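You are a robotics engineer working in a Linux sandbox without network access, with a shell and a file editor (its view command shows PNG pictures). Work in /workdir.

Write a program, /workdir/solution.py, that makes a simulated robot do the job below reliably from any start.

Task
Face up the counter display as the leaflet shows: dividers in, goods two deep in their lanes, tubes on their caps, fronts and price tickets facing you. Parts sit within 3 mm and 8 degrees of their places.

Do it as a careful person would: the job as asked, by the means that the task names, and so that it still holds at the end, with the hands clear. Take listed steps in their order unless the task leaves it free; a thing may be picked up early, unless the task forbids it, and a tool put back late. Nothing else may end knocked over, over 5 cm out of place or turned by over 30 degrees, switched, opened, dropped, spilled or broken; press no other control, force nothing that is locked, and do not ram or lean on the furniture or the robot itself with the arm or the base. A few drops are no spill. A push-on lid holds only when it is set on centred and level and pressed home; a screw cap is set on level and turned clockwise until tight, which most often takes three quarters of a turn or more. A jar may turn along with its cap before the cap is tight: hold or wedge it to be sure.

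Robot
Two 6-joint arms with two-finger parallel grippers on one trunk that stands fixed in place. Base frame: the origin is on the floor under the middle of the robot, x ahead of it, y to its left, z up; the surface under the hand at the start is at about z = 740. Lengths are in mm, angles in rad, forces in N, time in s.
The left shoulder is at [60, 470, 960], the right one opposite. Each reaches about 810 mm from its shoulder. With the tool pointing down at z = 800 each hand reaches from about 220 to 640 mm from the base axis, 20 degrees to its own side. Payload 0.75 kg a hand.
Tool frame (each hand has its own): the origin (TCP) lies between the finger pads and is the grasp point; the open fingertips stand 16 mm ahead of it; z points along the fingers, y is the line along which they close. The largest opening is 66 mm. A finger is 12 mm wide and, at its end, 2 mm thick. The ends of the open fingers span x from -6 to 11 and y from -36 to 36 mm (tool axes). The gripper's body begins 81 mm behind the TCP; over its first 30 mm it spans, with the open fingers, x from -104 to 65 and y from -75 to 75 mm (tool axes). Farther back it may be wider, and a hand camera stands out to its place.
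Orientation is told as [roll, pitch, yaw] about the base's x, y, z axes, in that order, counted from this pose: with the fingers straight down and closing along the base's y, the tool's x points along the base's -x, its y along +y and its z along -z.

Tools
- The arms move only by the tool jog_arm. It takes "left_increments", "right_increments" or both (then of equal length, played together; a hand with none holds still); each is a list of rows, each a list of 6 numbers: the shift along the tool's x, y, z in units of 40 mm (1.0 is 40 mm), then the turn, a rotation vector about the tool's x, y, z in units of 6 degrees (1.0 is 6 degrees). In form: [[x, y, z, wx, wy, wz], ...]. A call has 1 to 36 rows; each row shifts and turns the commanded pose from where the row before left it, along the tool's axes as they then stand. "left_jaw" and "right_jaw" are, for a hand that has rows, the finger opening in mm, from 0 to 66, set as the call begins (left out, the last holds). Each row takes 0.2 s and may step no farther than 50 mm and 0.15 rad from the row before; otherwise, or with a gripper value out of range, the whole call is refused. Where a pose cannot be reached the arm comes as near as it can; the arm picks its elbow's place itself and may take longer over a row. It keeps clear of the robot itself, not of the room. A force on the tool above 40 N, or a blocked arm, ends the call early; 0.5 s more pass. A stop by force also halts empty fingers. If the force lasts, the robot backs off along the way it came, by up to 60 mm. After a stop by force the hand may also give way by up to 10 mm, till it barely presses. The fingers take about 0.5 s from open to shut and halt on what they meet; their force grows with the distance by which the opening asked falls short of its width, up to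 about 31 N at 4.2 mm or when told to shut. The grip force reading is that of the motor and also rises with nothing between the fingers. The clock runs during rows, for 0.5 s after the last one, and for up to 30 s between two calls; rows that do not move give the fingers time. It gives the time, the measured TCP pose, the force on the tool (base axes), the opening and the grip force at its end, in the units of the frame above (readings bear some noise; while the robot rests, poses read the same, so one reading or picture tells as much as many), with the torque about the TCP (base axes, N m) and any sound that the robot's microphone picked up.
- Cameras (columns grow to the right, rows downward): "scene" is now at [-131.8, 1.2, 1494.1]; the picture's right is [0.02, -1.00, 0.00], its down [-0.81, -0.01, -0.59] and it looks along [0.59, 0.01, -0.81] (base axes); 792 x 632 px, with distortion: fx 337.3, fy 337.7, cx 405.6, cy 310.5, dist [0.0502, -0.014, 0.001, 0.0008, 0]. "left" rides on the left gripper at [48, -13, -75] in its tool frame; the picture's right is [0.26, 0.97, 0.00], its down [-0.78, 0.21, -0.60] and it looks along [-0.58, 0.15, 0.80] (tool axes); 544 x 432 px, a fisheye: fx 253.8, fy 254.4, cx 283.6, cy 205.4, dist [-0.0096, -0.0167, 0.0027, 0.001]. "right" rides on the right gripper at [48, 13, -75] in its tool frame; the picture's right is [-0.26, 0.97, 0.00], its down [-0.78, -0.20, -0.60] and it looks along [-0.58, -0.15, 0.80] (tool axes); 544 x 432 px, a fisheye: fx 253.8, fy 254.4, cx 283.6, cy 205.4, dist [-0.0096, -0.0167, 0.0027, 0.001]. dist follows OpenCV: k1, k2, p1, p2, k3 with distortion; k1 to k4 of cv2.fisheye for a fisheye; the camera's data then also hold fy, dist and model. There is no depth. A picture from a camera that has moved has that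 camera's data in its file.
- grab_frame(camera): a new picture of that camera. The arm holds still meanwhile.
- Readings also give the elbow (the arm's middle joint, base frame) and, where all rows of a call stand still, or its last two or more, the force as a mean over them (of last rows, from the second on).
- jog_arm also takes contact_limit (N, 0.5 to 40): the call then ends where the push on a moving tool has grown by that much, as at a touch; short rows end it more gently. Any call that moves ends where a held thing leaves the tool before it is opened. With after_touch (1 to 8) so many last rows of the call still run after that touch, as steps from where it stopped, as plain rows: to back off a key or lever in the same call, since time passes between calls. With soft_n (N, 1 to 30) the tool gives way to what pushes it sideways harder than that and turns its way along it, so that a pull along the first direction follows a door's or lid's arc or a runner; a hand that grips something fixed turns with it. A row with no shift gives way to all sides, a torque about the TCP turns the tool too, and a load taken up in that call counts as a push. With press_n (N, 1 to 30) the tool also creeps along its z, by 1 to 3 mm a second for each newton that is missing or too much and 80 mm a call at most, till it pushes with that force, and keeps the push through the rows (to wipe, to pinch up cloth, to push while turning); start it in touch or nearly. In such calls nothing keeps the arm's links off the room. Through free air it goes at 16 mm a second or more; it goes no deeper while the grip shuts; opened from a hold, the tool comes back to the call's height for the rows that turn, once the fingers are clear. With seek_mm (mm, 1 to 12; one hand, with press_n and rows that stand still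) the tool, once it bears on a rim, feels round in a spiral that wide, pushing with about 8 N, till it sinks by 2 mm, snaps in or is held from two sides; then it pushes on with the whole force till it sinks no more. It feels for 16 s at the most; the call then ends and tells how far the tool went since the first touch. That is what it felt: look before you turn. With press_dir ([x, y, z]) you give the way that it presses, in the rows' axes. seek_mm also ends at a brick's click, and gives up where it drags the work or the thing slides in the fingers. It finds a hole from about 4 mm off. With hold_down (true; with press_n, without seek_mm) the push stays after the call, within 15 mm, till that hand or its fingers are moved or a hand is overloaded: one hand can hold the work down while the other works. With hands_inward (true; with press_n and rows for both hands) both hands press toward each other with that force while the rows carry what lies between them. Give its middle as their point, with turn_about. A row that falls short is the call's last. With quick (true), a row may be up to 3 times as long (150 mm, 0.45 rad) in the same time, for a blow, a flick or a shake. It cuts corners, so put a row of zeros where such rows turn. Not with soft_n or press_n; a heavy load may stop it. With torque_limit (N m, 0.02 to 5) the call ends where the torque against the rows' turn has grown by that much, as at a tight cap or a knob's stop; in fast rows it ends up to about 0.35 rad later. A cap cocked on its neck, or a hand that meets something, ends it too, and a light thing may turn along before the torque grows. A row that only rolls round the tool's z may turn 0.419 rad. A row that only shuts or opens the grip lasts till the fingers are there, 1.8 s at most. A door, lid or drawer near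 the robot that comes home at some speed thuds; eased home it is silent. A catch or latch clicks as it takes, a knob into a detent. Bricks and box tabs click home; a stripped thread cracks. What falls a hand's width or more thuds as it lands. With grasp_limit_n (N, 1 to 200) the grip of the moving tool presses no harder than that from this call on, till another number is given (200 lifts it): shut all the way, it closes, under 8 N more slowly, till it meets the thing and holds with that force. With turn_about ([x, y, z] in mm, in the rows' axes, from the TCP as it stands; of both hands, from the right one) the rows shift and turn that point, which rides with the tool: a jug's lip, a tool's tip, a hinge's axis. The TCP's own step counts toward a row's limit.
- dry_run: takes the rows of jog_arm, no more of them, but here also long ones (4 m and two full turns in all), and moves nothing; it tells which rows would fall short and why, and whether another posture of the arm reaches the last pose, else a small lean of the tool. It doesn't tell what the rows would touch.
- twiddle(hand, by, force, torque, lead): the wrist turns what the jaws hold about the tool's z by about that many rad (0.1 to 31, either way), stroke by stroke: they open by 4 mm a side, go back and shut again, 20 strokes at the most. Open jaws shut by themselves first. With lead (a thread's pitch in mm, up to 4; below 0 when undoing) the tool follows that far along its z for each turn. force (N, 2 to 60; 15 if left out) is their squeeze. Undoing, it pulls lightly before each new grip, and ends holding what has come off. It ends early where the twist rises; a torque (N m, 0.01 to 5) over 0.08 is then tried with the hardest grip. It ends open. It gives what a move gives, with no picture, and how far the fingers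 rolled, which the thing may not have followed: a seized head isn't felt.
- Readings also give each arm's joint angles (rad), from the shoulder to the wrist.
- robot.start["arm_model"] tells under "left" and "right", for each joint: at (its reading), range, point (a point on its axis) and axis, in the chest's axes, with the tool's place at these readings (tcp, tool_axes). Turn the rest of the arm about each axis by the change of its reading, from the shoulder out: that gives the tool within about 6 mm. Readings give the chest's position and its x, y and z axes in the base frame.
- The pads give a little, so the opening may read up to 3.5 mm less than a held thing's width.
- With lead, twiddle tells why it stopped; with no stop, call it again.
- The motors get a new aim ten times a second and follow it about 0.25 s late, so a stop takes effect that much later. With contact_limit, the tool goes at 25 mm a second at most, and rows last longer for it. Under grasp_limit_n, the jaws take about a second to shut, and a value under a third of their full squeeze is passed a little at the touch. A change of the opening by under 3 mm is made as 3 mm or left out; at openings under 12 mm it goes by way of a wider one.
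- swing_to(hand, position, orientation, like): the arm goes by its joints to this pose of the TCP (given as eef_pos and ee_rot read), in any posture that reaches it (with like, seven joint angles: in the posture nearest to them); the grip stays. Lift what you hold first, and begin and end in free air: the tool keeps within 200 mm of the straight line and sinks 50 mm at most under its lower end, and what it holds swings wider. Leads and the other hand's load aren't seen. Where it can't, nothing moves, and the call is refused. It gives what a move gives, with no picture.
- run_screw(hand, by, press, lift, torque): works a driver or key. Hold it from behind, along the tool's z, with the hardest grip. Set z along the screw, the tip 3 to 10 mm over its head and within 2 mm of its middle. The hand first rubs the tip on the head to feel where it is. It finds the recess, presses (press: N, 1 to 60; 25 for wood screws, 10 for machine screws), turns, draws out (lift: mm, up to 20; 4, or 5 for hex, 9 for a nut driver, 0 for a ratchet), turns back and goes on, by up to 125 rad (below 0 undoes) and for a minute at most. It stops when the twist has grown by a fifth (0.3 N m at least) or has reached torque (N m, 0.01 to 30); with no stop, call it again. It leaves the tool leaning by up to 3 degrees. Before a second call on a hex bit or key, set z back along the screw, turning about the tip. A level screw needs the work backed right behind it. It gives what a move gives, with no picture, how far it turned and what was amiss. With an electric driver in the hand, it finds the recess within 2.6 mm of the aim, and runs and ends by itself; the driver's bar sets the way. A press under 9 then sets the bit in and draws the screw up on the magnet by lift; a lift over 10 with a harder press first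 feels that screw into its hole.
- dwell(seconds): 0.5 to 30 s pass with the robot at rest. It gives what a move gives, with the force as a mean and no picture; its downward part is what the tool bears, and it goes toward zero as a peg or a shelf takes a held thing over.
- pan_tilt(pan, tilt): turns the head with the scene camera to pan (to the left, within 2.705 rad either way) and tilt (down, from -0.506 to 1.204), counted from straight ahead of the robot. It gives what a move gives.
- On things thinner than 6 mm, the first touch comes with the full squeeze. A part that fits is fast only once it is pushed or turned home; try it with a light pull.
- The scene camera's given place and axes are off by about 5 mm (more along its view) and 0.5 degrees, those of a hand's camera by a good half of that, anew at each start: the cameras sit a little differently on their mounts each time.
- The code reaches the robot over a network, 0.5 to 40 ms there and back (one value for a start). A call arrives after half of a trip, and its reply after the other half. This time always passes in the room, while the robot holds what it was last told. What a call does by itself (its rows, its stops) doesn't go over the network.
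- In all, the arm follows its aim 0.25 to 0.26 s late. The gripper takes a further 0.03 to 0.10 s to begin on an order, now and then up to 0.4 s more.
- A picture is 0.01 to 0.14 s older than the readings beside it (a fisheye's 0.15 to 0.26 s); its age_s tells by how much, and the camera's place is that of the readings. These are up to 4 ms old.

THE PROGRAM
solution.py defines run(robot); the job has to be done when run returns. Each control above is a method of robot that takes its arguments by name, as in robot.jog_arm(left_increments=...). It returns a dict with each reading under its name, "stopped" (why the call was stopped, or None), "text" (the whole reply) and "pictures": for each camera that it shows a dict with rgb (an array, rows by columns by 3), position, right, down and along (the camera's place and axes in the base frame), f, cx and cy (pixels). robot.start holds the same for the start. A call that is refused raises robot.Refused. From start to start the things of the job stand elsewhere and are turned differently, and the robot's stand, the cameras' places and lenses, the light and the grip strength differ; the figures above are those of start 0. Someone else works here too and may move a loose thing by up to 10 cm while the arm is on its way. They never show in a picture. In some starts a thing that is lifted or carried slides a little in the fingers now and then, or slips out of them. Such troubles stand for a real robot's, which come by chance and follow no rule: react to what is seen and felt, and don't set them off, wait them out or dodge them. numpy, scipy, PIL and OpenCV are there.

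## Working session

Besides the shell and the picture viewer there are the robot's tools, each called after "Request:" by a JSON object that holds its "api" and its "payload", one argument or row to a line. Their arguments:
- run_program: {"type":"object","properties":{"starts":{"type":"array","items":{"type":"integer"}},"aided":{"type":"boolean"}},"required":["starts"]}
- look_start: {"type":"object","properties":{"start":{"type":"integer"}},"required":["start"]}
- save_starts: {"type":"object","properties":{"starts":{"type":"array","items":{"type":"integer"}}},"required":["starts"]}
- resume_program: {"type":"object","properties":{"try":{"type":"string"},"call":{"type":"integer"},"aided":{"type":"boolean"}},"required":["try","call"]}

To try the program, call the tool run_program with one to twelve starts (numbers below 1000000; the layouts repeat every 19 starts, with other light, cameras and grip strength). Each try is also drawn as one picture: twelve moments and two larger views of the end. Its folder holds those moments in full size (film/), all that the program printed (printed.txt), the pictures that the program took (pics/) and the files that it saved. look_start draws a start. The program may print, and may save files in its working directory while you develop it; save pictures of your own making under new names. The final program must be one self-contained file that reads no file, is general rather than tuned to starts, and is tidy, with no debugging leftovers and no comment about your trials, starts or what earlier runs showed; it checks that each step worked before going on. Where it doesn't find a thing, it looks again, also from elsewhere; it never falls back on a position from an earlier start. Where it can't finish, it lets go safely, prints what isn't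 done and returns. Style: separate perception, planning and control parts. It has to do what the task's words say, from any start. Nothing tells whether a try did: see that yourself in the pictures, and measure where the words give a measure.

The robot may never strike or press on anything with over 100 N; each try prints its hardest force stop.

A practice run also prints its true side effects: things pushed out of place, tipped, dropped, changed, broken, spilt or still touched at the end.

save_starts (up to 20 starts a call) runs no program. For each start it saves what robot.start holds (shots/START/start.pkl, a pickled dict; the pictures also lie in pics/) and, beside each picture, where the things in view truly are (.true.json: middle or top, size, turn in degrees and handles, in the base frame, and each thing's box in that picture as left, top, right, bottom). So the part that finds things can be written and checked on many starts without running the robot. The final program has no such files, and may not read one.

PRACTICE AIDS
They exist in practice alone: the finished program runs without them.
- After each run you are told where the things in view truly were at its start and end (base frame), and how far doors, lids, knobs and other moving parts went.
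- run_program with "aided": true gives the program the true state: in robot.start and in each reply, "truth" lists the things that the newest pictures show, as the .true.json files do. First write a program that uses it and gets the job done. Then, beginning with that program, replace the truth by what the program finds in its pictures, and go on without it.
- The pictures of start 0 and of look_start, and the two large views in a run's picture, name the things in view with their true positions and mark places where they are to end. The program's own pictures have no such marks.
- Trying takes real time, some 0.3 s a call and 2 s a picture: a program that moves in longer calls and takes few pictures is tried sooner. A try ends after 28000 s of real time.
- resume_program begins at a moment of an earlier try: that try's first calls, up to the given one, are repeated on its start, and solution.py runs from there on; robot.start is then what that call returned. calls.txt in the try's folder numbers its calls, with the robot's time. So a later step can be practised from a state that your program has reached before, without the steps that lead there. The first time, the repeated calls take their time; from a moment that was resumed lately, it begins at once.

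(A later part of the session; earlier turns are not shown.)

```bash
cd /workdir && cat src/i_carry.py && head -40 runs/023_start34/printed.txt
```

```text
# ======================================================================
# Control: picking and placing
# ======================================================================

APPROACH, HOVER, FIRM = 12.0, 3.5, 3.0
MOST_SLIDE = 11.0
EMPTY_GAP = 1.0
PUSH_GAP, PUSH_HEIGHT = 16.0, 43.0


class Carry:
    """One hop, carried out. Whatever happens, it ends with the hand empty and drawn back.

    visit is the end of the hop that is being worked on, goal is where the thing is to be let go, slack is the
    arm's strain in free air just above there, and watcher is the other hand's sense while that looks on.
    drift is how far goods are expected to end from where they are aimed at their place.
    """

    def __init__(self, rig, hop, drift):
        self.rig, self.scene, self.hop, self.drift = rig, rig.scene, hop, drift
        self.arm, self.thing = rig.arms[hop.source.arm.hand], hop.thing
        self.visit, self.goal, self.slack, self.watcher = hop.source, None, 0.0, None
        self.missing = [thing.missing for thing in self.scene.things]

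    @property
    def holds(self):
        return self.thing.carrier is not None and self.arm.gap > EMPTY_GAP

    @property
    def foot(self):
        return self.thing.local[:3, 3]

    def run(self):
        source = self.hop.source
        way_back = replace(self.hop, place=self.thing.place, target=replace(source, pose=source.pose @ standing(0, 0, 0, source.twist)))
        try:
            self.pick()
            self.deliver(self.hop)
        except Trouble as trouble:
            self.rig.planner.shunned.append(self.visit)
            if self.holds and not isinstance(trouble, Slipped):
                with suppress(Trouble):
                    self.deliver(way_back)
            self.let_go()
            raise

    def deliver(self, hop):
        """Take the thing to a hop's target and put it down; the rest of the way is planned anew whenever it has slid."""
        for _ in range(3):
            onward, grip = self.rig.planner.onward(hop, self.arm.q), inverse(self.thing.local)
            if onward is None:
                self.visit = hop.target
                raise Trouble(f"there is nowhere to put the {self.thing.kind.name}")
            self.visit, gate = onward.target, onward.target.postures[GATE]
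            if self.watcher is None or np.abs(gate - self.arm.q).max() > 0.2:
                self.watcher = None
                self.rig.go(self.arm, gate)
                self.watcher = self.rig.post_watcher(self.arm, self.thing, self.visit)
                self.look()
            if np.linalg.norm(difference(inverse(self.thing.local), grip) * np.repeat([1, 100], 3)) < 3:
                break
        self.put(onward.place)

    def let_go(self):
        """Set down what the hand still holds right where it is, note where it may be, and draw back."""
        arm, thing = self.arm, self.thing
        with suppress(Trouble):
            self.slack = arm.strain()
            while self.holds and self.pressure() < 2 * FIRM and thing.spot[2] > self.scene.table.pose[2, 3] - 15:
                arm.slide(shifted(arm.pose, -12 * UP))
        if thing.carrier is not None:
            near = [visit.pose for visit in (self.hop.source, self.visit) if np.linalg.norm(visit.pose[:2, 3] - thing.pose[:2, 3]) < 30]
            ground = near[0][2, 3] if near else self.scene.table.pose[2, 3]
            self.scene.leave(thing, arm.sense, standing(*thing.pose[:2, 3], ground, yaw_of(thing.pose)), None)
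            thing.confirmed = False
        if EMPTY_GAP < arm.gap < self.hop.grasp.gap - 3:
            with suppress(Trouble):
                arm.set_jaw(self.hop.grasp.gap)
        self.rig.withdraw(arm)

    def look(self):
        """Look with the hand's own camera, which sees too little of a held thing to find it anew, and with the watcher's."""
        thing = self.thing
        self.rig.look(self.arm.sense, suspect=thing if self.watcher is thing.carrier is None else None)
        if self.watcher:
            if thing.carrier:
                self.scene.belief.loosen(thing, 0.7 * freedom(thing))
            self.rig.look(self.watcher, suspect=thing, only=True)

    def confirm(self):
        """Look whether the thing still stands where the hop begins, and nothing has come into the way or gone astray."""
        self.look()
        moved = difference(self.thing.pose, self.visit.pose)
        if self.thing.missing or np.linalg.norm(moved[:3]) > 8 or np.linalg.norm(moved[3:]) > 0.17:
            raise Trouble(f"the {self.thing.kind.name} has moved")
        if any(thing.missing and not missing for thing, missing in zip(self.scene.things, self.missing)):
            raise Trouble("something has been moved")
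        line = self.arm.model.line(self.arm.q, self.grasp_pose())
        if line is None or self.rig.mover(self.arm, but=[self.thing]).clearance(line).min() < 1:
            raise Trouble(f"something is in the way to the {self.thing.kind.name}")

    def grasp_pose(self, back=0.0):
        return self.thing.pose @ standing(0, 0, 0, self.hop.source.twist) @ self.hop.grasp.pose @ pose(None, (0, 0, -back))

    def pick(self):
        arm, thing, grasp, source = self.arm, self.thing, self.hop.grasp, self.hop.source
        gap = WIDE_OPEN if source.twist else grasp.gap
        if arm.gap > gap + 2:
            arm.set_jaw(gap)
        self.rig.go(arm, source.postures[OUTSIDE])
        arm.open(gap)
        self.rig.look(self.rig.head)
        self.confirm()
        arm.slide(self.grasp_pose(36))
        self.confirm()
        arm.trim(self.grasp_pose(36), TCP, 2.0, tries=3)
        arm.slide(self.grasp_pose())
        arm.trim(self.grasp_pose(), TCP, 1.3, tries=3)
        arm.set_jaw(0)
        if arm.gap < EMPTY_GAP or abs(arm.gap - grasp.width) > 5:
            thing.place, thing.confirmed, thing.looks = None, False, 0
            arm.set_jaw(gap)
            raise Trouble(f"the fingers did not close on the {thing.kind.name}")
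        self.scene.take(thing, arm.sense, grasp, source.twist)
        arm.slide(*stations(arm.pose, source.lift)[[ABOVE, GATE]])

    def holding_pose(self, up, back=0.0):
        """The tool's pose at which the thing, as it sits in the fingers, is so high over its goal and so far behind it."""
        return shifted(self.goal.pose, up * UP + back * self.goal.pose[:3, 0]) @ inverse(self.thing.local)

    def height(self):
        return self.thing.pose[2, 3] - self.goal.pose[2, 3]

    def most_height(self):
        """How high the corner of the thing's foot is that is farthest over its goal."""
        points = self.thing.shape.points
        points = points[points[:, 2] < 0.1]
        return (transform(self.thing.pose, points) - transform(self.goal.pose, points))[:, 2].max()

    def pressure(self):
        """By how many mm the arm's aim lies below what the thing rests on."""
        return self.arm.strain() - self.slack

    def descend(self, up):
        """Bring the thing to a height over its goal, if the hand has room for that."""
        arm = self.arm
        line = arm.model.line(arm.q, self.holding_pose(up))
        if line is None or replace(self.rig.mover(arm), load=None).clearance(line[-1])[0] < 0:
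            raise Trouble(f"the {self.thing.kind.name} has slid too far in the fingers")
        arm.slide(self.holding_pose(up), step=4)

    def touch_down(self):
        """Lower the thing with the shoulder until it rests on something."""
        for _ in range(5):
            self.arm.lower(max(self.height(), 1) + FIRM + 1, self.foot)
            if self.pressure() > FIRM:
                return
        raise Trouble(f"the {self.thing.kind.name} meets no ground")

    def hover(self, up):
        """Hold the thing just over a height above its goal, so that the shoulder alone can lower it there."""
        arm = self.arm
        for _ in range(4):
            if self.pressure() > FIRM and self.height() < up + HOVER + 2:
                arm.lower(self.height() - up - HOVER - self.pressure(), self.foot)
            arm.trim(self.holding_pose(up), self.foot, 0.7, HOVER)
            self.look()
            if np.linalg.norm(arm.miss(self.holding_pose(up), self.foot, HOVER)[0]) < 1:
                break

    def set_down(self, exactly):
        """Stand the thing on its goal. With no one watching, the first touch tells how far it has slid in the fingers."""
        arm, thing = self.arm, self.thing
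        self.descend(HOVER)
        if not (exactly and self.watcher):
            self.touch_down()
            thing.local = inverse(arm.pose) @ shifted(thing.pose, -min(self.height(), MOST_SLIDE) * UP)
        for _ in range(3 * exactly):
            self.hover(0)
            self.touch_down()
            if np.linalg.norm(thing.pose[:2, 3] - self.goal.pose[:2, 3]) < 1.2:
                break
        if exactly and self.height() > MOST_SLIDE / 2:
            raise Trouble(f"the {thing.kind.name} comes to rest too high")

    def insert(self, depth):
        """Lower the thing so deep into a groove or slot, with both its ends."""
        arm, thing = self.arm, self.thing
        for _ in range(5):
            self.descend(depth + HOVER)
            self.hover(depth)
            arm.lower(self.height() - depth + 3, self.foot)
            arm.slide(self.goal.pose @ pose(None, -2.5 * UP) @ inverse(thing.local), step=2.5)
            self.look()
            if self.most_height() < depth * (0.5 if self.watcher else 0.7):
                return
            arm.lower(self.height() - depth - HOVER - max(self.pressure(), 0) - 3, self.foot)
        raise Trouble(f"the {thing.kind.name} does not go in")

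    def put(self, place):
        arm, thing, visit = self.arm, self.thing, self.visit
        self.goal = Body(thing.shape, visit.pose @ pose(None, -self.drift * bool(place)))
        self.goal.hand_over(self.scene.display)
        depth, setback = sunk_depth(self.goal.local[:3, 3]), place.setback if place else 0.0
        try:
            arm.slide(self.holding_pose(visit.lift, setback), self.holding_pose(depth + APPROACH, setback))
            self.slack = arm.strain()
            self.look()
            if depth:
                self.insert(depth)
            else:
                self.set_down(place is not None)
        except Trouble as trouble:
            if self.holds and not isinstance(trouble, Slipped):
                arm.slide(*stations(arm.pose, visit.lift - max(self.height(), 0))[[ABOVE, GATE]])
            raise
        rest = self.goal.pose if depth else shifted(self.goal.pose, (thing.pose - self.goal.pose)[:3, 3] * [1, 1, 0])
        self.scene.leave(thing, arm.sense, rest, place)
        if place and thing.kind in TICKETS:
            arm.set_jaw(PUSH_GAP)
            self.straighten()
        else:
            arm.set_jaw(self.hop.grasp.gap)
        for _ in range(2):
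            arm.slide(arm.pose @ pose(None, (0, 0, -STANDOFF / 2)))
            self.look()

    def straighten(self):
        """Push a leaning ticket upright with the near fingertip, so that it drops into its slot."""
        arm, thing = self.arm, self.thing
        leans = np.arange(15, 36, 3) * DEG
        for tip in (-2.0, -0.5, 1.0):
            seat = self.scene.where(thing.place)
            tools = (seat @ pose(turn_y(-leans), (tip, 0, PUSH_HEIGHT))
                     @ pose(None, (PUSH_GAP / 2, 0, -TICKET_PINCH_Z)) @ self.hop.grasp.pose)
            tool = self.rig.mover(arm, but=[thing]).roomiest(arm.q, tools)
            if tool is None:
                raise Trouble(f"the {thing.kind.name} cannot be pushed upright")
            arm.slide(tool, step=3)
            self.scene.settle(thing, seat, 2)
            self.look()
            off = self.scene.offset(thing)
            if not self.watcher or off[2, 3] < 2.5 and off[0, 2] > -0.08:
                break
start 1535.3 [442.8, -161.9, 923.2] [1.196, 1.066, 0.0, 0.766, 1.669, -0.679, 1.628] F [-0.5, 2.8, -0.6] [-1.03, 3.17, -0.27] 6.3 None
up 1536.9 [442.5, -162.1, 923.3] [1.196, 1.066, 0.0, 0.757, 1.698, -0.679, 1.592] F [-0.8, 2.0, -1.4] [-0.67, 2.52, -0.5] 6.3 None
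up 1538.4 [442.0, -162.4, 924.4] [1.196, 1.065, 0.0, 0.749, 1.731, -0.682, 1.55] F [0.6, -3.5, -3.3] [0.91, -2.39, -3.29] 6.3 None
up 1539.9 [441.7, -161.0, 925.5] [1.196, 1.058, 0.0, 0.752, 1.751, -0.684, 1.527] F [5.3, -14.1, -7.8] [5.46, -13.45, -6.55] 6.3 None
up 1541.4 [441.4, -159.6, 924.4] [1.196, 1.056, 0.0, 0.75, 1.782, -0.693, 1.487] F [3.0, -5.6, -7.0] [2.64, -5.75, -7.32] 6.3 None
up 1542.9 [441.0, -159.1, 924.6] [1.197, 1.054, 0.0, 0.745, 1.808, -0.698, 1.452] F [4.6, -10.3, -10.6] [3.59, -8.68, -9.06] 6.3 None
up 1544.4 [440.6, -158.1, 924.3] [1.197, 1.052, 0.0, 0.744, 1.829, -0.703, 1.422] F [6.1, -15.9, -10.5] [6.36, -14.93, -9.68] 6.3 None
up 1545.6 [440.6, -158.3, 927.4] [1.197, 1.051, 0.0, 0.728, 1.866, -0.712, 1.379] F [1.0, -3.7, -2.2] [6.43, -13.63, -12.55] 6.3 stopped in row 4 (left hand): the arm was blocked; the commanded pose is now the measured one
up 1547.1 [440.0, -157.2, 924.6] [1.197, 1.051, 0.0, 0.728, 1.888, -0.717, 1.346] F [-1.4, 4.4, -3.1] [-1.12, 3.66, -2.24] 6.3 None
[('orange tube', [551.0, 220.0, 865.0], 0), ('orange tube', [451.0, -156.0, 836.0], 4)]
dwell 1549.7 [439.9, -157.1, 925.6] [1.197, 1.051, 0.0, 0.724, 1.888, -0.717, 1.346] F [0.2, 3.8, -2.4] [-1.33, 4.31, -2.78] 6.3 None
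dwell 1552.2 [440.1, -157.3, 926.1] [1.197, 1.051, 0.0, 0.724, 1.89, -0.717, 1.346] F [-0.7, 2.5, -2.7] [-0.84, 2.81, -2.71] 6.3 None
dwell 1554.7 [440.1, -157.5, 926.8] [1.197, 1.051, 0.0, 0.723, 1.89, -0.719, 1.346] F [-0.8, 1.0, -3.3] [-0.67, 2.1, -2.63] 6.3 None
down 1556.2 [441.0, -157.4, 929.0] [1.197, 1.051, 0.0, 0.723, 1.871, -0.719, 1.372] F [-0.4, 1.1, -1.0] [-0.73, 1.6, -0.5] 6.3 None
down 1557.7 [441.5, -158.7, 924.2] [1.197, 1.061, 0.0, 0.724, 1.84, -0.71, 1.408] F [0.8, -2.3, 1.3] [0.36, -2.13, 0.69] 6.3 None
down 1559.2 [442.2, -159.7, 924.2] [1.197, 1.065, 0.0, 0.731, 1.796, -0.703, 1.452] F [0.6, -3.2, 6.3] [1.06, -2.59, 5.76] 6.3 None
down 1560.7 [443.4, -160.1, 923.7] [1.196, 1.07, 0.0, 0.731, 1.77, -0.7, 1.475] F [-3.2, 7.4, 9.9] [-2.94, 6.95, 10.56] 6.3 None
down 1562.2 [444.2, -160.7, 923.5] [1.196, 1.075, 0.0, 0.731, 1.735, -0.698, 1.515] F [1.9, -1.5, 13.0] [1.45, -2.39, 12.85] 6.3 None
down 1563.8 [444.6, -161.4, 923.5] [1.196, 1.079, 0.0, 0.738, 1.693, -0.695, 1.559] F [2.0, -2.5, 17.6] [1.33, -3.26, 17.1] 6.3 None
down 1565.3 [445.0, -161.8, 923.4] [1.196, 1.082, 0.0, 0.742, 1.662, -0.693, 1.593] F [0.9, 0.9, 20.4] [0.12, -0.1, 19.9] 6.3 None
down 1566.8 [445.5, -162.6, 923.4] [1.196, 1.086, 0.0, 0.744, 1.635, -0.693, 1.621] F [-3.1, 8.9, 23.8] [-3.34, 8.39, 24.16] 6.3 None
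open 1569.0 [443.3, -157.1, 863.7] [1.194, 1.159, 0.0, 0.749, 1.662, -0.682, 1.627] F [2.7, -3.2, 7.3] [1.3, -0.58, 7.43] 27.9 None
up 1570.5 [442.3, -155.6, 863.9] [1.194, 1.148, 0.0, 0.766, 1.672, -0.681, 1.623] F [5.4, -10.0, 3.7] [4.81, -10.27, 3.55] 27.9 None
up 1572.0 [440.1, -154.4, 863.9] [1.196, 1.134, 0.0, 0.78, 1.695, -0.681, 1.6] F [5.1, -9.8, -0.1] [4.68, -10.07, 0.3] 27.9 None
up 1573.5 [438.7, -154.0, 864.1] [1.196, 1.129, 0.0, 0.78, 1.731, -0.681, 1.555] F [1.6, -6.0, -2.6] [3.2, -6.18, -2.52] 27.9 None
up 1575.0 [437.7, -152.9, 864.2] [1.197, 1.122, 0.0, 0.785, 1.754, -0.684, 1.525] F [5.4, -9.7, -6.7] [4.77, -10.96, -5.81] 27.9 None
up 1576.5 [437.2, -152.8, 871.4] [1.197, 1.107, 0.0, 0.787, 1.782, -0.688, 1.491] F [3.7, -8.0, -6.6] [3.57, -8.67, -6.82] 27.9 None
up 1578.1 [437.4, -152.4, 884.9] [1.197, 1.082, 0.0, 0.792, 1.799, -0.691, 1.466] F [5.3, -10.2, -6.5] [4.7, -11.18, -6.54] 27.9 None
```

```bash
cd /workdir && cat src/f_plans.py
```

```text
# ======================================================================
# Planning: which hand takes what, how, and by way of which spots
# ======================================================================

MODELS = tuple(Kinematics(hand) for hand in SIDES)
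MARGIN = np.array([0.1, 0.05, 0.17, 0.1, 0.1, 0.1])
STANDOFF, HOP_COST, ORDER_WEIGHT = 90.0, 5.0, 2.5
LIFTS = (30.0, 56.0, 112.0)
TWISTS = np.array([-50, -35, -18, 18, 35, 50]) * DEG
SURE_TWIST = 20 * DEG
TICKET_LEANS = np.array([12, 15, 18, 21, 24]) * DEG
TICKET_BITE = 3.5
GRIP, OUTSIDE, ABOVE, GATE = 0, 4, 6, 8
SIGHT_LINES = 4000
ANY_THING = Shape([block(TABLE_X, TABLE_Y, (0, 205))])


def stations(tools, lift):
    """Tool poses on the empty hand's way from a grasp (up to OUTSIDE) and on the loaded hand's (up to GATE)."""
    back = np.array([0, 12, 28, 55, STANDOFF, 0, 0, 25, 50])[:, None]
    up = np.array([0, 0, 0, 0, 0, 0.5, 1, 1, 1])[:, None] * lift
    return shifted(tools[..., None, :, :], up * UP - back * tools[..., None, :3, 2])


def reach(tools, caution=1.0):
    """Postures for rows of tool poses, by arm and wrist bend, and the strain of each row."""
    q = np.swapaxes(np.stack([model.solve(tools) for model in MODELS]), -2, -3)
    room = np.minimum(q - JOINT_LOW, JOINT_HIGH - q).min(-2) / MARGIN
    room[..., 4] = np.minimum(room[..., 4], np.abs(q[..., 4]).min(-1) / 0.25)
    easy = (room.min(-1) > caution) & (np.ptp(q, axis=-2).max(-1) < 1.5 - 0.3 * caution)
    return q, np.where(easy, np.sum(np.maximum(room, 1) ** -2.0, -1), np.inf)


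@dataclass
class Visit:
    """A hand's visit to a pose of a thing: the postures at its stations, and how the thing is lifted and twisted."""
    arm: Kinematics
    pose: np.ndarray
    lift: float
    twist: float
    postures: np.ndarray


class Access:
    """The cheapest known visits to take or leave a thing somewhere, by arm, grasp and wrist bend.

    Visits that are much like a shunned one cost more.
    """

    def __init__(self, kind, shunned=()):
        self.kind, self.shunned = kind, shunned
        self.costs = np.full((2, len(kind.grasps), 2), np.inf)
        self.visits = np.empty(self.costs.shape, object)

    @property
    def least(self):
        return self.costs.min()

    @property
    def best(self):
        return self.visits.flat[np.argmin(self.costs)]

    def add(self, at, lift, bodies, twist=0.0, extra=0.0, caution=1.0):
        """Try all grasps on the thing at a pose, and keep the visits that are cheaper than those known."""
        kind, at_turned = self.kind, at @ standing(0, 0, 0, twist)
        if kind.cloud.clearance(at[None], [body for body in bodies if isinstance(body, Thing)], 5)[0] < -6:
            return self
        tried = np.flatnonzero([grasp.steers or not twist for grasp in kind.grasps])
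        q, costs = reach(stations(at_turned @ kind.tools[tried], lift), caution)
        costs += extra + np.array([kind.grasps[i].cost / 2 for i in tried])[:, None]
        for visit in self.shunned:
            arm = MODELS.index(visit.arm)
            apart = np.linalg.norm((q[arm, :, :, GRIP] - visit.postures[GRIP]) * JOINT_WEIGHT, axis=-1)
            costs[arm] += 4 * np.exp(-np.nan_to_num(apart / 0.25) ** 2)
        gaps = np.array([WIDE_OPEN if twist else kind.grasps[i].gap for i in tried])
        loose = [b for b in bodies if isinstance(b, Thing) and b.is_loose]
        fixed = [b for b in bodies if b not in loose]
        needed = min(1.5, kind.cloud.clearance(shifted(at, 3 * UP)[None], bodies, 5)[0] - 0.7) - 2 * (1 - caution)
        for arm, gap in itertools.product(range(2), set(gaps)):
            row, bend = np.nonzero((costs[arm] < self.costs[arm, tried]) & (gaps == gap)[:, None])
            if not len(row):
                continue
            ways, grasp = q[arm, row, bend], tried[row]
            room = np.minimum(*[Mover(MODELS[arm], group, gap).clearance(ways.reshape(-1, 6), 25 + more) - more
                                for group, more in ((fixed, 0), (loose, 4 * caution))]).reshape(len(ways), -1).min(1)
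            carried = MODELS[arm].tool(ways[:, OUTSIDE + 1:]) @ inverse(kind.tools[grasp, None])
            free = kind.cloud.clearance(carried.reshape(-1, 4, 4), bodies, 5).reshape(len(ways), -1).min(1) > needed
            total = costs[arm, row, bend] + np.where(free & (room > 3.5 * caution), (9.5 / np.maximum(room, 1)) ** 3, np.inf)
            for k in np.flatnonzero(total < self.costs[arm, grasp, bend]):
                index = arm, grasp[k], bend[k]
                self.costs[index], self.visits[index] = total[k], Visit(MODELS[arm], at, lift, twist, ways[k])
        return self


@dataclass
class Hop:
    """One carry of a thing: into its place, or else to a spot on the table, with a visit to the place ahead."""
    thing: Thing
    place: Place
    grasp: Grasp
    source: Visit
    target: Visit
    cost: float
    ahead: Visit = None


class Planner:
    def __init__(self, scene, rng):
        self.scene, self.rng = scene, rng
        self.spot_tables, self.entry_costs, self.shunned = {}, {}, []

    def exit(self, thing, bodies):
        """The ways to take a thing from where it is."""
        access, local = Access(thing.kind, self.shunned), transform(inverse(self.scene.display.pose), thing.pose[:3, 3])
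        steers = any(grasp.steers for grasp in thing.kind.grasps) and tilt_of(thing.pose) < 0.1
        for lift in LIFTS if DISPLAY.hull.distance(local) < 110 else LIFTS[:1]:
            access.add(thing.pose, lift, bodies, extra=(lift - LIFTS[0]) / 200)
            for twist in TWISTS if steers and access.least > 0.9 else ():
                access.add(thing.pose, lift, bodies, twist, 1 + (twist / 0.6) ** 2 + (lift - LIFTS[0]) / 200)
        return access

    def entry(self, place, bodies, kind=None, caution=1.0):
        """The ways to put a thing into its place. A ticket has to go in leaning, for the goods stand close behind."""
        access, at = Access(kind or place.kind, self.shunned), self.scene.where(place)
        if place.kind in TICKETS:
            for lean in TICKET_LEANS:
                leaning = at @ pose(turn_y(-lean), (place.depth - TICKET_BITE) * UP)
                access.add(leaning, place.lift, bodies, extra=(lean / 0.2) ** 2, caution=caution)
        else:
            for yaw in np.arange(0, 2 * np.pi - 0.1, place.kind.period):
                access.add(at @ standing(0, 0, 0, yaw), place.lift, bodies, caution=caution)
        return access

    def spots(self, kind):
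        """Upright poses all over the table, and the strain of each by arm and grasp."""
        if kind not in self.spot_tables:
            x, y, yaw = self.rng.uniform((TABLE_X[0] + 25, -560, -np.pi), (300, 560, np.pi), (5000, 3)).T
            x[::3] = self.rng.uniform(TABLE_X[0] + 25, -30, len(x[::3]))
            poses = self.scene.table.pose @ standing(x, y, 0, yaw)
            poses = poses[(np.abs(poses[:, 1, 3]) < 480) & (self.room_at(kind, poses, [self.scene.display]) > 12)][:1800]
            tools = [stations(part[:, None] @ kind.tools, LIFTS[0])[:, :, [GRIP, OUTSIDE]] for part in batches(poses, 90)]
            strain = np.concatenate([reach(part)[1].min(-1) for part in tools], 1)
            self.spot_tables[kind] = poses, np.moveaxis(strain, 0, 1) + [grasp.cost / 2 for grasp in kind.grasps]
        return self.spot_tables[kind]

    def room_at(self, kind, poses, bodies):
        """How far a thing standing at each pose would be from other bodies and from the table's edge."""
        inside = transform(inverse(self.scene.table.pose) @ poses, kind.shape.hull.points)
        edge = np.minimum(inside[..., 0] - TABLE_X[0], TABLE_Y[1] - np.abs(inside[..., 1])).min(1)
        return np.minimum(edge, kind.cloud.clearance(poses, [b for b in bodies if b is not self.scene.table], 70))

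    def hop(self, thing, place, source, target, onward=0.0):
        """The best single carry between two accesses that does not tip the thing far on its way."""
        costs, hops = source.costs[..., None] + target.costs[:, :, None], []
        for arm, index, first, second in np.argwhere(np.isfinite(costs) & (costs < costs.min() + 6)):
            grasp, visits = source.kind.grasps[index], (source.visits[arm, index, first], target.visits[arm, index, second])
            way = np.linspace(*(visit.postures[GATE] for visit in visits), 9)
            tilts = tilt_of(MODELS[arm].tool(way) @ inverse(grasp.pose))
            swing = (tilts.max() - tilts[[0, -1]].max()) / (0.3 if grasp.steers else 0.55)
            cost = costs[arm, index, first, second] + 0.25 * np.linalg.norm((way[-1] - way[0]) * JOINT_WEIGHT) + swing ** 2
            if swing < 2 and not (place and abs(visits[0].twist) > SURE_TWIST):
                hops.append(Hop(thing, place, grasp, *visits, cost + onward))
        return min(hops, key=lambda hop: hop.cost, default=None)

    def relay(self, thing, source, finish, bodies, allowed=None):
        """The first hop of the cheapest chain of spots. finish: the last hop's cost by arm and grasp.

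        With allowed, a test of spots, the thing is only to be set aside on one that passes it.
        """
        poses, strain = self.spots(source.kind)
        room = self.room_at(thing.kind, poses, bodies)
        crowding = np.where((room > 14) & (allowed is None or allowed(poses)), (25 / np.maximum(room, 1)) ** 2, np.inf)
        poses, strain, crowding = (values[np.isfinite(crowding)] for values in (poses, strain, crowding))
        walk = np.linalg.norm(poses[:, :3, 3] - thing.pose[:3, 3], axis=1) / 400
        start, checked = source.costs.min(-1), {}
        for _ in range(80 if len(poses) else 0):
            last = (strain + finish).min((1, 2)) + crowding
            middle = strain + last[:, None, None] + HOP_COST
            before = (strain + middle.min(0)).min((1, 2)) + crowding
            onward = np.minimum(last, before)
            if allowed is not None:
                onward = crowding + 0.5 * np.minimum(onward, 20)
            total = (strain + start).min((1, 2)) + onward + walk
            chain = [np.argmin(total)]
            if np.isinf(total[chain[0]]):
                return None
            if allowed is None and before[chain[0]] < last[chain[0]]:
                chain.append(np.argmin((middle + strain[chain[0]]).min((1, 2))))
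            unchecked = [spot for spot in chain if spot not in checked]
            if unchecked:
                checked[unchecked[0]] = Access(source.kind, self.shunned).add(poses[unchecked[0]], LIFTS[0], bodies)
                strain[unchecked[0]] = np.maximum(checked[unchecked[0]].costs.min(-1) - 0.3, 0)
                continue
            hop = self.hop(thing, None, source, checked[chain[0]], onward[chain[0]] + HOP_COST)
            if hop is not None:
                return hop
            crowding[chain[0]] = np.inf
        return None

    def outlook(self, filled, waiting):
        """The least cost of entering all waiting places, in the best order, once others are filled."""
        costs = []
        for place in waiting:
            beside = frozenset(p for p in filled if np.linalg.norm(p.local[:2, 3] - place.local[:2, 3]) < 125)
            if (place, beside) not in self.entry_costs:
                bodies = [self.scene.display, *self.scene.backdrop] + [Body(p.kind.shape, self.scene.where(p)) for p in beside]
                self.entry_costs[place, beside] = self.entry(place, bodies).costs.min(initial=40)
            costs.append(self.entry_costs[place, beside] + self.outlook(filled | {place}, waiting - {place}))
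        return min(costs, default=0.0)

    def first_hops(self, jobs, ignored=()):
        """For pairs of a thing and a place, the first hop of a way that brings it there; cheapest first."""
        filled, waiting = {thing.place for thing in self.scene.things} - {None}, {place for _, place in jobs}
        hops, others = [], []
        for thing, place in jobs:
            bodies = self.scene.bodies(but=(thing, *ignored))
            source, target = self.exit(thing, bodies), self.entry(place, bodies)
            if np.isinf(source.least + target.least):
                continue
            later = ORDER_WEIGHT * self.outlook(filled | {place}, waiting - {place}) + (ORDER_WEIGHT - 1) * target.least
            hops += filter(None, [self.hop(thing, place, source, target, later)])
            if thing.kind not in TICKETS:
                others.append((source.least + target.least + later, thing, source, target, later, bodies))
        for least, thing, source, target, later, bodies in sorted(others, key=lambda job: job[0]):
            if least + HOP_COST + 2 < min((hop.cost for hop in hops), default=np.inf):
                hop = self.relay(thing, source, target.costs.min(-1) + later, bodies)
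                hops += [replace(hop, ahead=target.best)] if hop else []
        return sorted(hops, key=lambda hop: hop.cost)

    def aside(self, thing, keep_off):
        """A hop that sets a thing down in the open, well away from some points."""
        bodies = self.scene.bodies(but=[thing])
        place = next(p for p in PLACES[::-1] if p.kind is thing.kind)

        def allowed(poses):
            x, y, _ = transform(inverse(self.scene.display.pose), poses[:, :3, 3]).T
            apart = np.linalg.norm(poses[:, None, :2, 3] - keep_off[:, :2], axis=-1).min(1)
            return (apart > 150) & ((x < 0) | (np.abs(y) > 300))
        return self.relay(thing, self.exit(thing, bodies), self.entry(place, [self.scene.display]).costs.min(-1), bodies, allowed)

    def clearing_hop(self, wanted):
        """A hop that sets aside a loose thing which is in the way of a wanted hop, or of the one after it."""
        visits = [visit for visit in (wanted.source, wanted.target, wanted.ahead) if visit]
        room = {thing: min(Mover(visit.arm, [thing]).clearance(visit.postures).min() for visit in visits)
                for thing in self.scene.things if thing.is_loose and thing is not wanted.thing}
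        blockers = sorted((thing for thing in room if room[thing] < 13), key=room.get)
        links = [visit.arm.links(visit.postures) for visit in visits]
        swept = np.vstack([np.linspace(wrists, tools[:, :3, 3], 5).reshape(-1, 3) for _, wrists, tools, _ in links])
        hop = next(filter(None, (self.aside(thing, swept) for thing in blockers)), None)
        return hop and replace(hop, cost=wanted.cost + len(blockers) * (HOP_COST + 1))

    def shut_in(self):
        """The loose goods that would be hard to take once the rows are filled."""
        scene = self.scene
        bare = [scene.display, scene.table, *scene.backdrop]
        rows = [Body(place.kind.shape, scene.where(place)) for place in PLACES if place.kind in GOODS]
        near = [thing for thing in scene.things if thing.is_loose and thing.kind in GOODS
                and np.linalg.norm(transform(inverse(scene.display.pose), thing.pose[:3, 3]) - (200, 0, 0)) < 290]
        return [thing for thing in near if self.exit(thing, bare + rows).least > self.exit(thing, bare).least + 4]

    def next_hop(self, jobs):
        """The best next move toward the jobs; None if nothing can be done."""
        hops = self.first_hops(jobs)
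        best = hops[0].cost if hops else np.inf
        if jobs[0][1].step == 2:
            for thing in self.shut_in():
                own = [hop for hop in hops if hop.thing is thing]
                hop = own[0] if own and own[0].cost < best + HOP_COST else self.aside(thing, thing.pose[None, :3, 3])
                if hop is not None:
                    return hop
        filled = {thing.place for thing in self.scene.things} - {None}
        if best > ORDER_WEIGHT * self.outlook(filled, {place for _, place in jobs}) + HOP_COST + 3:
            for wanted in self.first_hops(jobs, [thing for thing in self.scene.things if thing.is_loose])[:3]:
                if wanted.cost + HOP_COST + 1 < min((hop.cost for hop in hops), default=np.inf):
                    hops += filter(None, [self.clearing_hop(wanted)])
        return min(hops, key=lambda hop: hop.cost, default=None)

    def onward(self, hop, q):
        """How a hop goes on from a posture, with the thing as it really sits in the fingers: as planned, or else to any spot.

        A ticket does not stand by itself.
        """
        thing, bodies = hop.thing, self.scene.bodies(but=[hop.thing])
        kind = replace(thing.kind, grasps=[replace(hop.grasp, pose=inverse(thing.local))])
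        source, here = Access(kind), (MODELS.index(hop.source.arm), 0, int(q[4] < 0))
        source.costs[here], source.visits[here] = 0, replace(hop.source, postures=np.tile(q, (GATE + 1, 1)))
        if hop.place:
            target = self.entry(hop.place, bodies, kind, 0.5)
        else:
            target = Access(kind).add(hop.target.pose, hop.target.lift, bodies, caution=0.5)
        planned = self.hop(thing, hop.place, source, target)
        if planned or thing.kind in TICKETS:
            return planned
        return self.relay(thing, source, np.zeros((2, 1)), bodies, lambda poses: np.ones(len(poses), bool))

    def viewpoints(self, sense, point, around, tilt, far):
        """Postures from which a hand's camera sees a point along some of the lines of sight given by angles and length."""
        sight = turn_z(around) @ turn_y(np.pi - tilt) @ turn_z(self.rng.uniform(-np.pi, np.pi, SIGHT_LINES))
        cameras = pose(sight @ turn_x(self.rng.uniform(-0.35, 0.05, SIGHT_LINES)), point - far[:, None] * sight[..., 2])
        q = sense.model.solve(cameras @ inverse(sense.mount))
        q = q[(sense.model.slack(q) > 0.12) & (np.abs(q[..., 4]) > 0.3)]
        return q, (sense.model.tool(q) @ sense.mount)[:, :3, 3]

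    def first_free(self, sense, postures, others=()):
        """The first of some postures that keeps well clear of the scene, and above all things while any is still about."""
        scene = self.scene
        about = any(thing.missing or thing.is_loose for thing in scene.things)
        mover = Mover(sense.model, [*scene.bodies(), *others] + about * [Body(ANY_THING, scene.table.pose)])
        for part in batches(postures, 100):
            free = part[mover.clearance(part, 30) >= 30] if len(part) else part
            if len(free):
                return free[0]
        return None

    def vantage(self, sense, point, distance=280.0, azimuth=None):
        """A posture close to its present one from which a hand's camera sees a point."""
        draw = partial(self.rng.uniform, size=SIGHT_LINES)
        around = draw(-np.pi, np.pi) if azimuth is None else azimuth + draw(-0.4, 0.4)
        q, eyes = self.viewpoints(sense, point, around, draw(0 if azimuth is None else 0.55, 0.95), draw(0.75, 1.7) * distance)
        cost = np.linalg.norm((q - sense.q) * JOINT_WEIGHT, axis=-1) + 2 * np.abs(np.linalg.norm(eyes - point, axis=1) / distance - 1)
        return self.first_free(sense, q[np.argsort(cost)])

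    def lookout(self, sense, holder, thing, visit):
        """A posture from which the idle hand's camera sees much of a thing as it is put down, across the holding fingers."""
        draw, point = partial(self.rng.uniform, size=SIGHT_LINES), transform(visit.pose, thing.shape.centre)
        q, eyes = self.viewpoints(sense, point, draw(-np.pi, np.pi), draw(0.5, 1.35), draw(0.5, 1) * sense.range)
        arms = [holder.bodies(posture) for posture in visit.postures[[GRIP, OUTSIDE, ABOVE, GATE]]]
        points, normals, _, _ = thing.shape.swatches
        blinds, far, shown = self.scene.present(but=[thing]) + arms[0], np.linalg.norm(eyes - point, axis=1), np.zeros(len(q))
        for start, normal in zip(transform(visit.pose, points[:60]), normals[:60] @ visit.pose[:3, :3].T):
            rays = unit(eyes - start)
            depths = [b.shape.hull.cast(transform(inverse(b.pose), start), rays @ b.pose[:3, :3])[0] for b in blinds]
            shown += (np.min(depths, 0) > far) * np.maximum(rays @ normal, 0) / 60
        worth = shown / far * (0.3 + np.abs(unit(eyes - point) @ visit.arm.tool(visit.postures[GRIP])[:3, 1]))
        order = np.argsort(0.15 * np.linalg.norm((q - sense.q) * JOINT_WEIGHT, axis=-1) - np.log(worth + 1e-9))
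        return self.first_free(sense, q[order[shown[order] > 0.04]], sum(arms, []))
```

```bash
cd /workdir && cat src/h_rig.py src/j_job.py src/e_paths.py
```

```text
# ======================================================================
# Control: travelling and looking
# ======================================================================

PARK = np.array([-0.6, -0.6, 1.9, 0.0, 1.5, 0.0])
HEAD_POSES = ((0.0, 0.9), (0.25, 0.8), (-0.25, 0.8), (0.0, 1.05))
SEARCH_POINTS = ((290, 120), (290, -120), (110, 300), (110, -300), (-60, 150), (-60, -150), (330, 350), (330, -350),
                 (20, 480), (20, -480), (160, 0))


class Rig:
    """Both arms and all cameras: takes the arms through free air and keeps the scene up to date."""

    def __init__(self, robot):
        self.robot, self.rng = robot, np.random.default_rng(0)
        self.scene = Scene()
        self.finder, self.planner = Finder(self.scene), Planner(self.scene, self.rng)
        self.arms = {sense.name: Arm(robot, sense) for sense in self.scene.hands}
        self.head = None
        self.search_points = itertools.cycle(SEARCH_POINTS)
        for hand, arm in self.arms.items():
            arm.sense.find_mount(robot.start["pictures"][hand], arm.reading)

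    def other(self, arm):
        return next(other for other in self.arms.values() if other is not arm)

    def mover(self, arm, but=()):
        held = [thing for thing in self.scene.things if thing.carrier is arm.sense.body]
        load = (held[0].kind.cloud, held[0].local) if held else ()
        return Mover(arm.model, self.scene.bodies(but=[*held, *but]) + self.other(arm).sense.bodies(), arm.gap, *load)

    def route(self, arm, goal):
        """A free way to a posture; it passes above all things if both its ends are that high."""
        mover = self.mover(arm)
        high = replace(mover, bodies=mover.bodies + [Body(ANY_THING, self.scene.table.pose)])
        for option in ([high] if high.clearance(np.array([arm.q, goal])).min() > 15 else []) + [mover]:
            route = option.route(arm.q, goal, self.rng)
            if route is not None:
                return route
        raise Trouble(f"the {arm.hand} arm finds no free way")

    def go(self, arm, q):
        """Travel to a posture, with the other arm out of the way."""
        self.park(self.other(arm))
        self.travel(arm, q)

    def post_watcher(self, arm, thing, visit):
        """Send the other hand to where it can watch a visit; gives its sense, or None if there is no such place."""
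        other = self.other(arm)
        q = self.planner.lookout(other.sense, arm.sense, thing, visit)
        if q is not None:
            with suppress(Trouble):
                self.travel(other, q)
                other.open()
                return other.sense
            self.park(other)
        return None

    def park(self, *arms):
        for arm in arms or self.arms.values():
            if np.abs(arm.q - PARK).max() > 0.15:
                self.travel(arm, PARK)

    def travel(self, arm, q):
        for _ in range(3):
            with suppress(FellShort):
                return arm.travel(self.route(arm, q))
        raise Trouble(f"the {arm.hand} arm does not get there")

    def withdraw(self, arm):
        """Draw a hand back or up from among the things, along the roomiest straight line."""
        back = -arm.pose[:3, 2]
        tools = [shifted(arm.pose, length * unit(way)) for length in (90, 45) for way in (back, 2 * back + UP, back + 2 * UP, UP)]
        tool = self.mover(arm).roomiest(arm.q, tools)
        if tool is not None:
            with suppress(Trouble):
                arm.slide(tool)

    def picture(self, camera):
        return View(self.robot.grab_frame(camera=camera)["pictures"][camera])

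    def look(self, sense, **options):
        """Learn from a new picture; gives for each body that should show how well it does."""
        arms = [body for hand in self.scene.hands if hand is not sense for body in hand.bodies()]
        return self.finder.look(sense, self.picture(sense.name), arms, **options)

    def inspect(self, point, distance=280.0, azimuth=None, suspect=None):
        """Look at a point from above all things, with the hand that gets there most easily."""
        for arm in sorted(self.arms.values(), key=lambda arm: np.linalg.norm(arm.pose[:2, 3] - point[:2])):
            q = self.planner.vantage(arm.sense, point, distance, azimuth)
            if q is not None:
                with suppress(Trouble):
                    self.go(arm, q)
                    arm.open()
                    return self.look(arm.sense, suspect=suspect, thorough=True)
        return {}

    def survey(self):
        """Find the display, let each hand learn its errors there, and take stock of the table."""
        self.park()
        for pan, tilt in HEAD_POSES:
            self.robot.pan_tilt(pan=pan, tilt=tilt)
            view = self.picture("scene")
            self.head = HeadSense(view, self.scene.belief)
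            if self.finder.find_display(self.head, view):
                break
        else:
            raise Trouble("the display is not to be seen")
        for arm in self.arms.values():
            q = self.planner.vantage(arm.sense, transform(self.scene.display.pose, (100, 0, 30)), 330)
            if q is not None:
                self.go(arm, q)
                self.look(arm.sense)
        self.finder.look(self.head, view, thorough=True)
        self.head.learns = False

    def find_all(self):
        """Look from one place after another until every thing is found, and which way it faces is clear."""
        for _ in range(len(STOCK) * LOOKS_AROUND):
            unsure = [thing for thing in self.scene.things if thing.place is None and not is_sure(thing)
                      and thing.looks < LOOKS_AROUND + (thing.missing or is_doubtful(thing)) * len(SEARCH_POINTS)]
            if not unsure:
                break
            thing = min(unsure, key=lambda thing: (
                thing.missing, min(np.linalg.norm(thing.centre - arm.pose[:3, 3]) for arm in self.arms.values())))
            count, thing.looks = thing.looks, thing.looks + 1
            if count < LOOKS_AROUND and not thing.missing:
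                self.inspect(thing.centre, 280, yaw_of(thing.pose) + np.pi * count if 0 < count < 3 else None, thing)
            elif count == 0:
                self.park()
                self.look(self.head, thorough=True)
            elif count < LOOKS_AROUND and thing.pose[2, 3] > 0:
                self.inspect(thing.centre, 330, (count - 2) * 1.2)
            else:
                self.inspect(transform(self.scene.display.pose, (*next(self.search_points), 60)), 330)


# ======================================================================
# The job
# ======================================================================

STEPS = sorted({place.step for place in PLACES})
MOST_HOPS = 70
TOLERANCES = (1.6, 1.8, 2.1, 2.4, 2.7)


class Job:
    """The leaflet's steps, one after another.

    astray lists the things that have to be set into their places anew, and attempts each place as often as it was
    filled. drifts tells, by place, arm and width of the grip, how far goods ended from where they were aimed.
    """

    def __init__(self, robot):
        self.rig = Rig(robot)
        self.scene, self.planner = self.rig.scene, self.rig.planner
        self.astray, self.attempts, self.drifts, self.hops = [], [], defaultdict(list), 0

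    def empty_places(self, step):
        return [place for place in PLACES if place.step <= step and all(thing.place is not place for thing in self.scene.things)]

    def open_jobs(self, step):
        """Pairs of a thing and a place, for the earliest step with empty places."""
        empty = self.empty_places(step)
        return [(thing, place) for place in empty if place.step == empty[0].step
                for thing in self.scene.things if thing.kind is place.kind and thing.place is None and not thing.missing]

    def next_hop(self, step):
        while self.astray:
            thing = self.astray[0]
            hop = thing.place and self.planner.next_hop([(thing, thing.place)])
            if not hop or hop.thing is thing:
                self.astray.pop(0)
            if hop:
                return hop
        jobs = self.open_jobs(step)
        return self.planner.next_hop(jobs) if jobs else None

    def judge(self, thing, tolerance):
        """Mark a placed thing that sits badly, unless it has been set there many times."""
        if (thing.place and thing not in self.astray and self.attempts.count(thing.place) <= len(TOLERANCES)
                and not self.scene.sits_well(thing, tolerance)):
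            self.astray.append(thing)

    def carry_out(self, hop):
        """Make a hop, allowing for how goods drifted when set there like that before, and judge how the thing sits."""
        thing, drifts = hop.thing, self.drifts[hop.place, hop.source.arm, round(hop.grasp.width)]
        drift = sum(drifts, np.zeros(3)) / (len(drifts) + 0.7)
        self.hops += 1
        try:
            Carry(self.rig, hop, drift).run()
        except Trouble as trouble:
            print(f"Trying anew, for {trouble}.")
        if thing.place:
            self.judge(thing, TOLERANCES[min(self.attempts.count(thing.place), len(TOLERANCES) - 1)])
            self.attempts.append(thing.place)
            if thing.kind in GOODS and thing.place is hop.place:
                drifts.append(np.clip(self.scene.offset(thing)[:3, 3] + drift, -3, 3) * [1, 1, 0])

    def fill(self, step):
        """Carry things until the places of a step are filled, or no way is found."""
        while self.hops < MOST_HOPS:
            self.rig.find_all()
            hop = self.next_hop(step)
            if hop is None:
                break
            self.carry_out(hop)

    def check(self, step):
        """Look at the display from two sides; tells whether all that belongs there by now sits well."""
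        placed = [thing for thing in self.scene.things if thing.place]
        middle = transform(self.scene.display.pose, (140, 0, 60))
        looks = [self.rig.inspect(middle, 300, azimuth) for azimuth in (-0.7, 0.7)]
        for thing in placed:
            if max((seen[thing] for seen in looks if thing in seen), default=1) < BARELY_SEEN and thing.place.step == step:
                thing.place, thing.confirmed, thing.looks = None, False, 0
            self.judge(thing, TOLERANCES[-1])
        return not self.astray and not self.empty_places(step)

    def work(self):
        self.rig.survey()
        for step in STEPS:
            for _ in range(3):
                self.fill(step)
                if self.check(step):
                    break
                for thing in self.scene.things:
                    thing.looks = 0
            if self.empty_places(step):
                return

    def report(self):
        faults = [f"{place.name} has no {place.kind.name}" for place in self.empty_places(STEPS[-1])]
        faults += [f"the {thing.kind.name} in {thing.place.name} is out of line"
                   for thing in self.scene.things if thing.place and not self.scene.sits_well(thing)]
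        print("Not done: " + "; ".join(faults) + "." if faults else "The display is faced up.")


def run(robot):
    job = Job(robot)
    for part in (job.work, job.rig.park):
        try:
            part()
        except Trouble as trouble:
            print(f"Giving up, for {trouble}.")
    job.report()


# ======================================================================
# Planning: paths
# ======================================================================

@dataclass
class Mover:
    """An arm, its finger gap and what it holds, among obstacles."""
    arm: Kinematics
    bodies: list
    gap: float = WIDE_OPEN
    load: Cloud = None
    in_hand: np.ndarray = None

    def clearance(self, q, limit=30.0):
        """The least room that arm, hand and load have in each of a stack of postures, up to a limit."""
        elbow, wrist, tool, _ = self.arm.links(np.atleast_2d(q))
        shoulder = self.arm.shoulder
        balls = np.stack([shoulder + (elbow - shoulder) * t for t in (0.4, 0.6, 0.8, 1)]
                         + [elbow + (wrist - elbow) * t for t in (0.15, 0.3, 0.45, 0.6, 0.75, 0.88, 1)]
                         + [wrist + 40 * tool[:, :3, 2]], 1)
        least = np.full(len(tool), float(limit))
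        for body in self.bodies:
            hull = body.shape.hull
            local = transform(inverse(body.pose), balls)
            at, ball = np.nonzero(np.linalg.norm(local - hull.centre, axis=-1) < hull.radius + ARM_RADII + limit)
            if len(at):
                np.minimum.at(least, at, hull.distance(local[at, ball]) - ARM_RADII[ball])
        parts = [(hand_cloud(self.arm.hand, round(self.gap)), tool)]
        if self.load is not None:
            parts.append((self.load, tool @ self.in_hand))
        for cloud, poses in parts:
            least = np.minimum(least, cloud.clearance(poses, self.bodies + [ROBOT_BASE], limit))
            apart = np.linalg.norm(transform(poses, cloud.centres)[:, :, None] - balls[:, None, :6], axis=-1)
            least = np.minimum(least, (apart - cloud.radii[:, None] - ARM_RADII[:6]).min((1, 2)) + 15)
        return least

    def tilt(self, q):
        return tilt_of(self.arm.tool(q) @ self.in_hand) if self.load is not None else np.zeros(len(q))

    def passable(self, a, b, room, tilt):
        """Whether the straight way between two postures keeps so much room; less will do near its ends."""
        count = 3 + int(np.abs(b - a) @ [35, 35, 25, 12, 18, 9])
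        part = np.linspace(0, 1, count)
        way = a + part[:, None] * (b - a)
        if self.tilt(way).max() > tilt:
            return False
        ends = self.clearance(way[[0, -1]], room) - 2
        needed = np.minimum(room - 2, np.minimum(ends[0] + 40 * part, ends[1] + 40 * (1 - part)))
        return all(np.all(self.clearance(way[k::4], room) >= needed[k::4]) for k in (2, 0, 1, 3) if k < count)

    def roomiest(self, q, tools):
        """Of some tool poses, the one to which a short straight line leads with good room; None if there is none."""
        options = []
        for tool in tools:
            line = self.arm.line(q, tool)
            if line is not None:
                room = self.clearance(line)
                options.append((min(room.min(), 9) + room.mean() / 4 - 3 * np.abs(line[-1] - q).max(), tool))
        return max(options, key=lambda option: option[0], default=(0, None))[1]

    def waypoints(self, a, b, count, rng):
        """Random postures above the table with the tool turned much as at either end."""
        ends = self.arm.tool(np.array([a, b]))
        mix = rng.random((count, 1))
        places = ends[0, :3, 3] * mix + ends[1, :3, 3] * (1 - mix) + rng.normal(0, 1, (count, 3)) * [90, 90, 0]
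        places[:, 2] = rng.uniform(ends[:, 2, 3].min(), 1220, count)
        scale = rng.choice([0.2, 0.8, 2.0], count)
        turns = turn_z(rng.normal(0, scale)) @ turn_y(rng.normal(0, 0.15, count)) @ turn_x(rng.normal(0, 0.15, count))
        q = self.arm.solve(pose(turns @ ends[rng.integers(2, size=count), :3, :3], places)).reshape(-1, 6)
        raised = np.array([a, b])[rng.integers(2, size=count // 5)]
        raised[:, 1:3] += rng.normal((-0.3, 0.1), 0.2, (len(raised), 2))
        q = np.vstack([q, raised])
        return q[self.arm.slack(q) > 0.03]

    def route(self, a, b, rng):
        """Postures to pass on the way from a to b, ending with b; None if none is found."""
        level = self.tilt(np.array([a, b])).max()
        for count, room, tilt in ((0, 28, 0.4), (100, 28, 0.4), (250, 22, 0.7), (400, 14, 1.2), (600, 13, 1.2)):
            nodes = np.array([a, b])
            if count:
                more = self.waypoints(a, b, count, rng)
                nodes = np.vstack([nodes, more[(self.clearance(more, room) >= room) & (self.tilt(more) < level + tilt)]])
            cost = np.linalg.norm((nodes[:, None] - nodes) * JOINT_WEIGHT, axis=-1)
            cost, passed = cost + 0.15 * cost ** 2 + 0.3, set()
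            for _ in range(1 + count // 2):
                total, before = dijkstra(cost, indices=0, return_predecessors=True)
                if np.isinf(total[1]):
                    break
                chain = [1]
                while chain[0]:
                    chain.insert(0, before[chain[0]])
                for i, j in zip(chain, chain[1:]):
                    if (i, j) not in passed and not self.passable(nodes[i], nodes[j], room, level + tilt):
                        cost[i, j] = cost[j, i] = np.inf
                        break
                    passed.add((i, j))
                else:
                    return nodes[chain[1:]]
        return None
```

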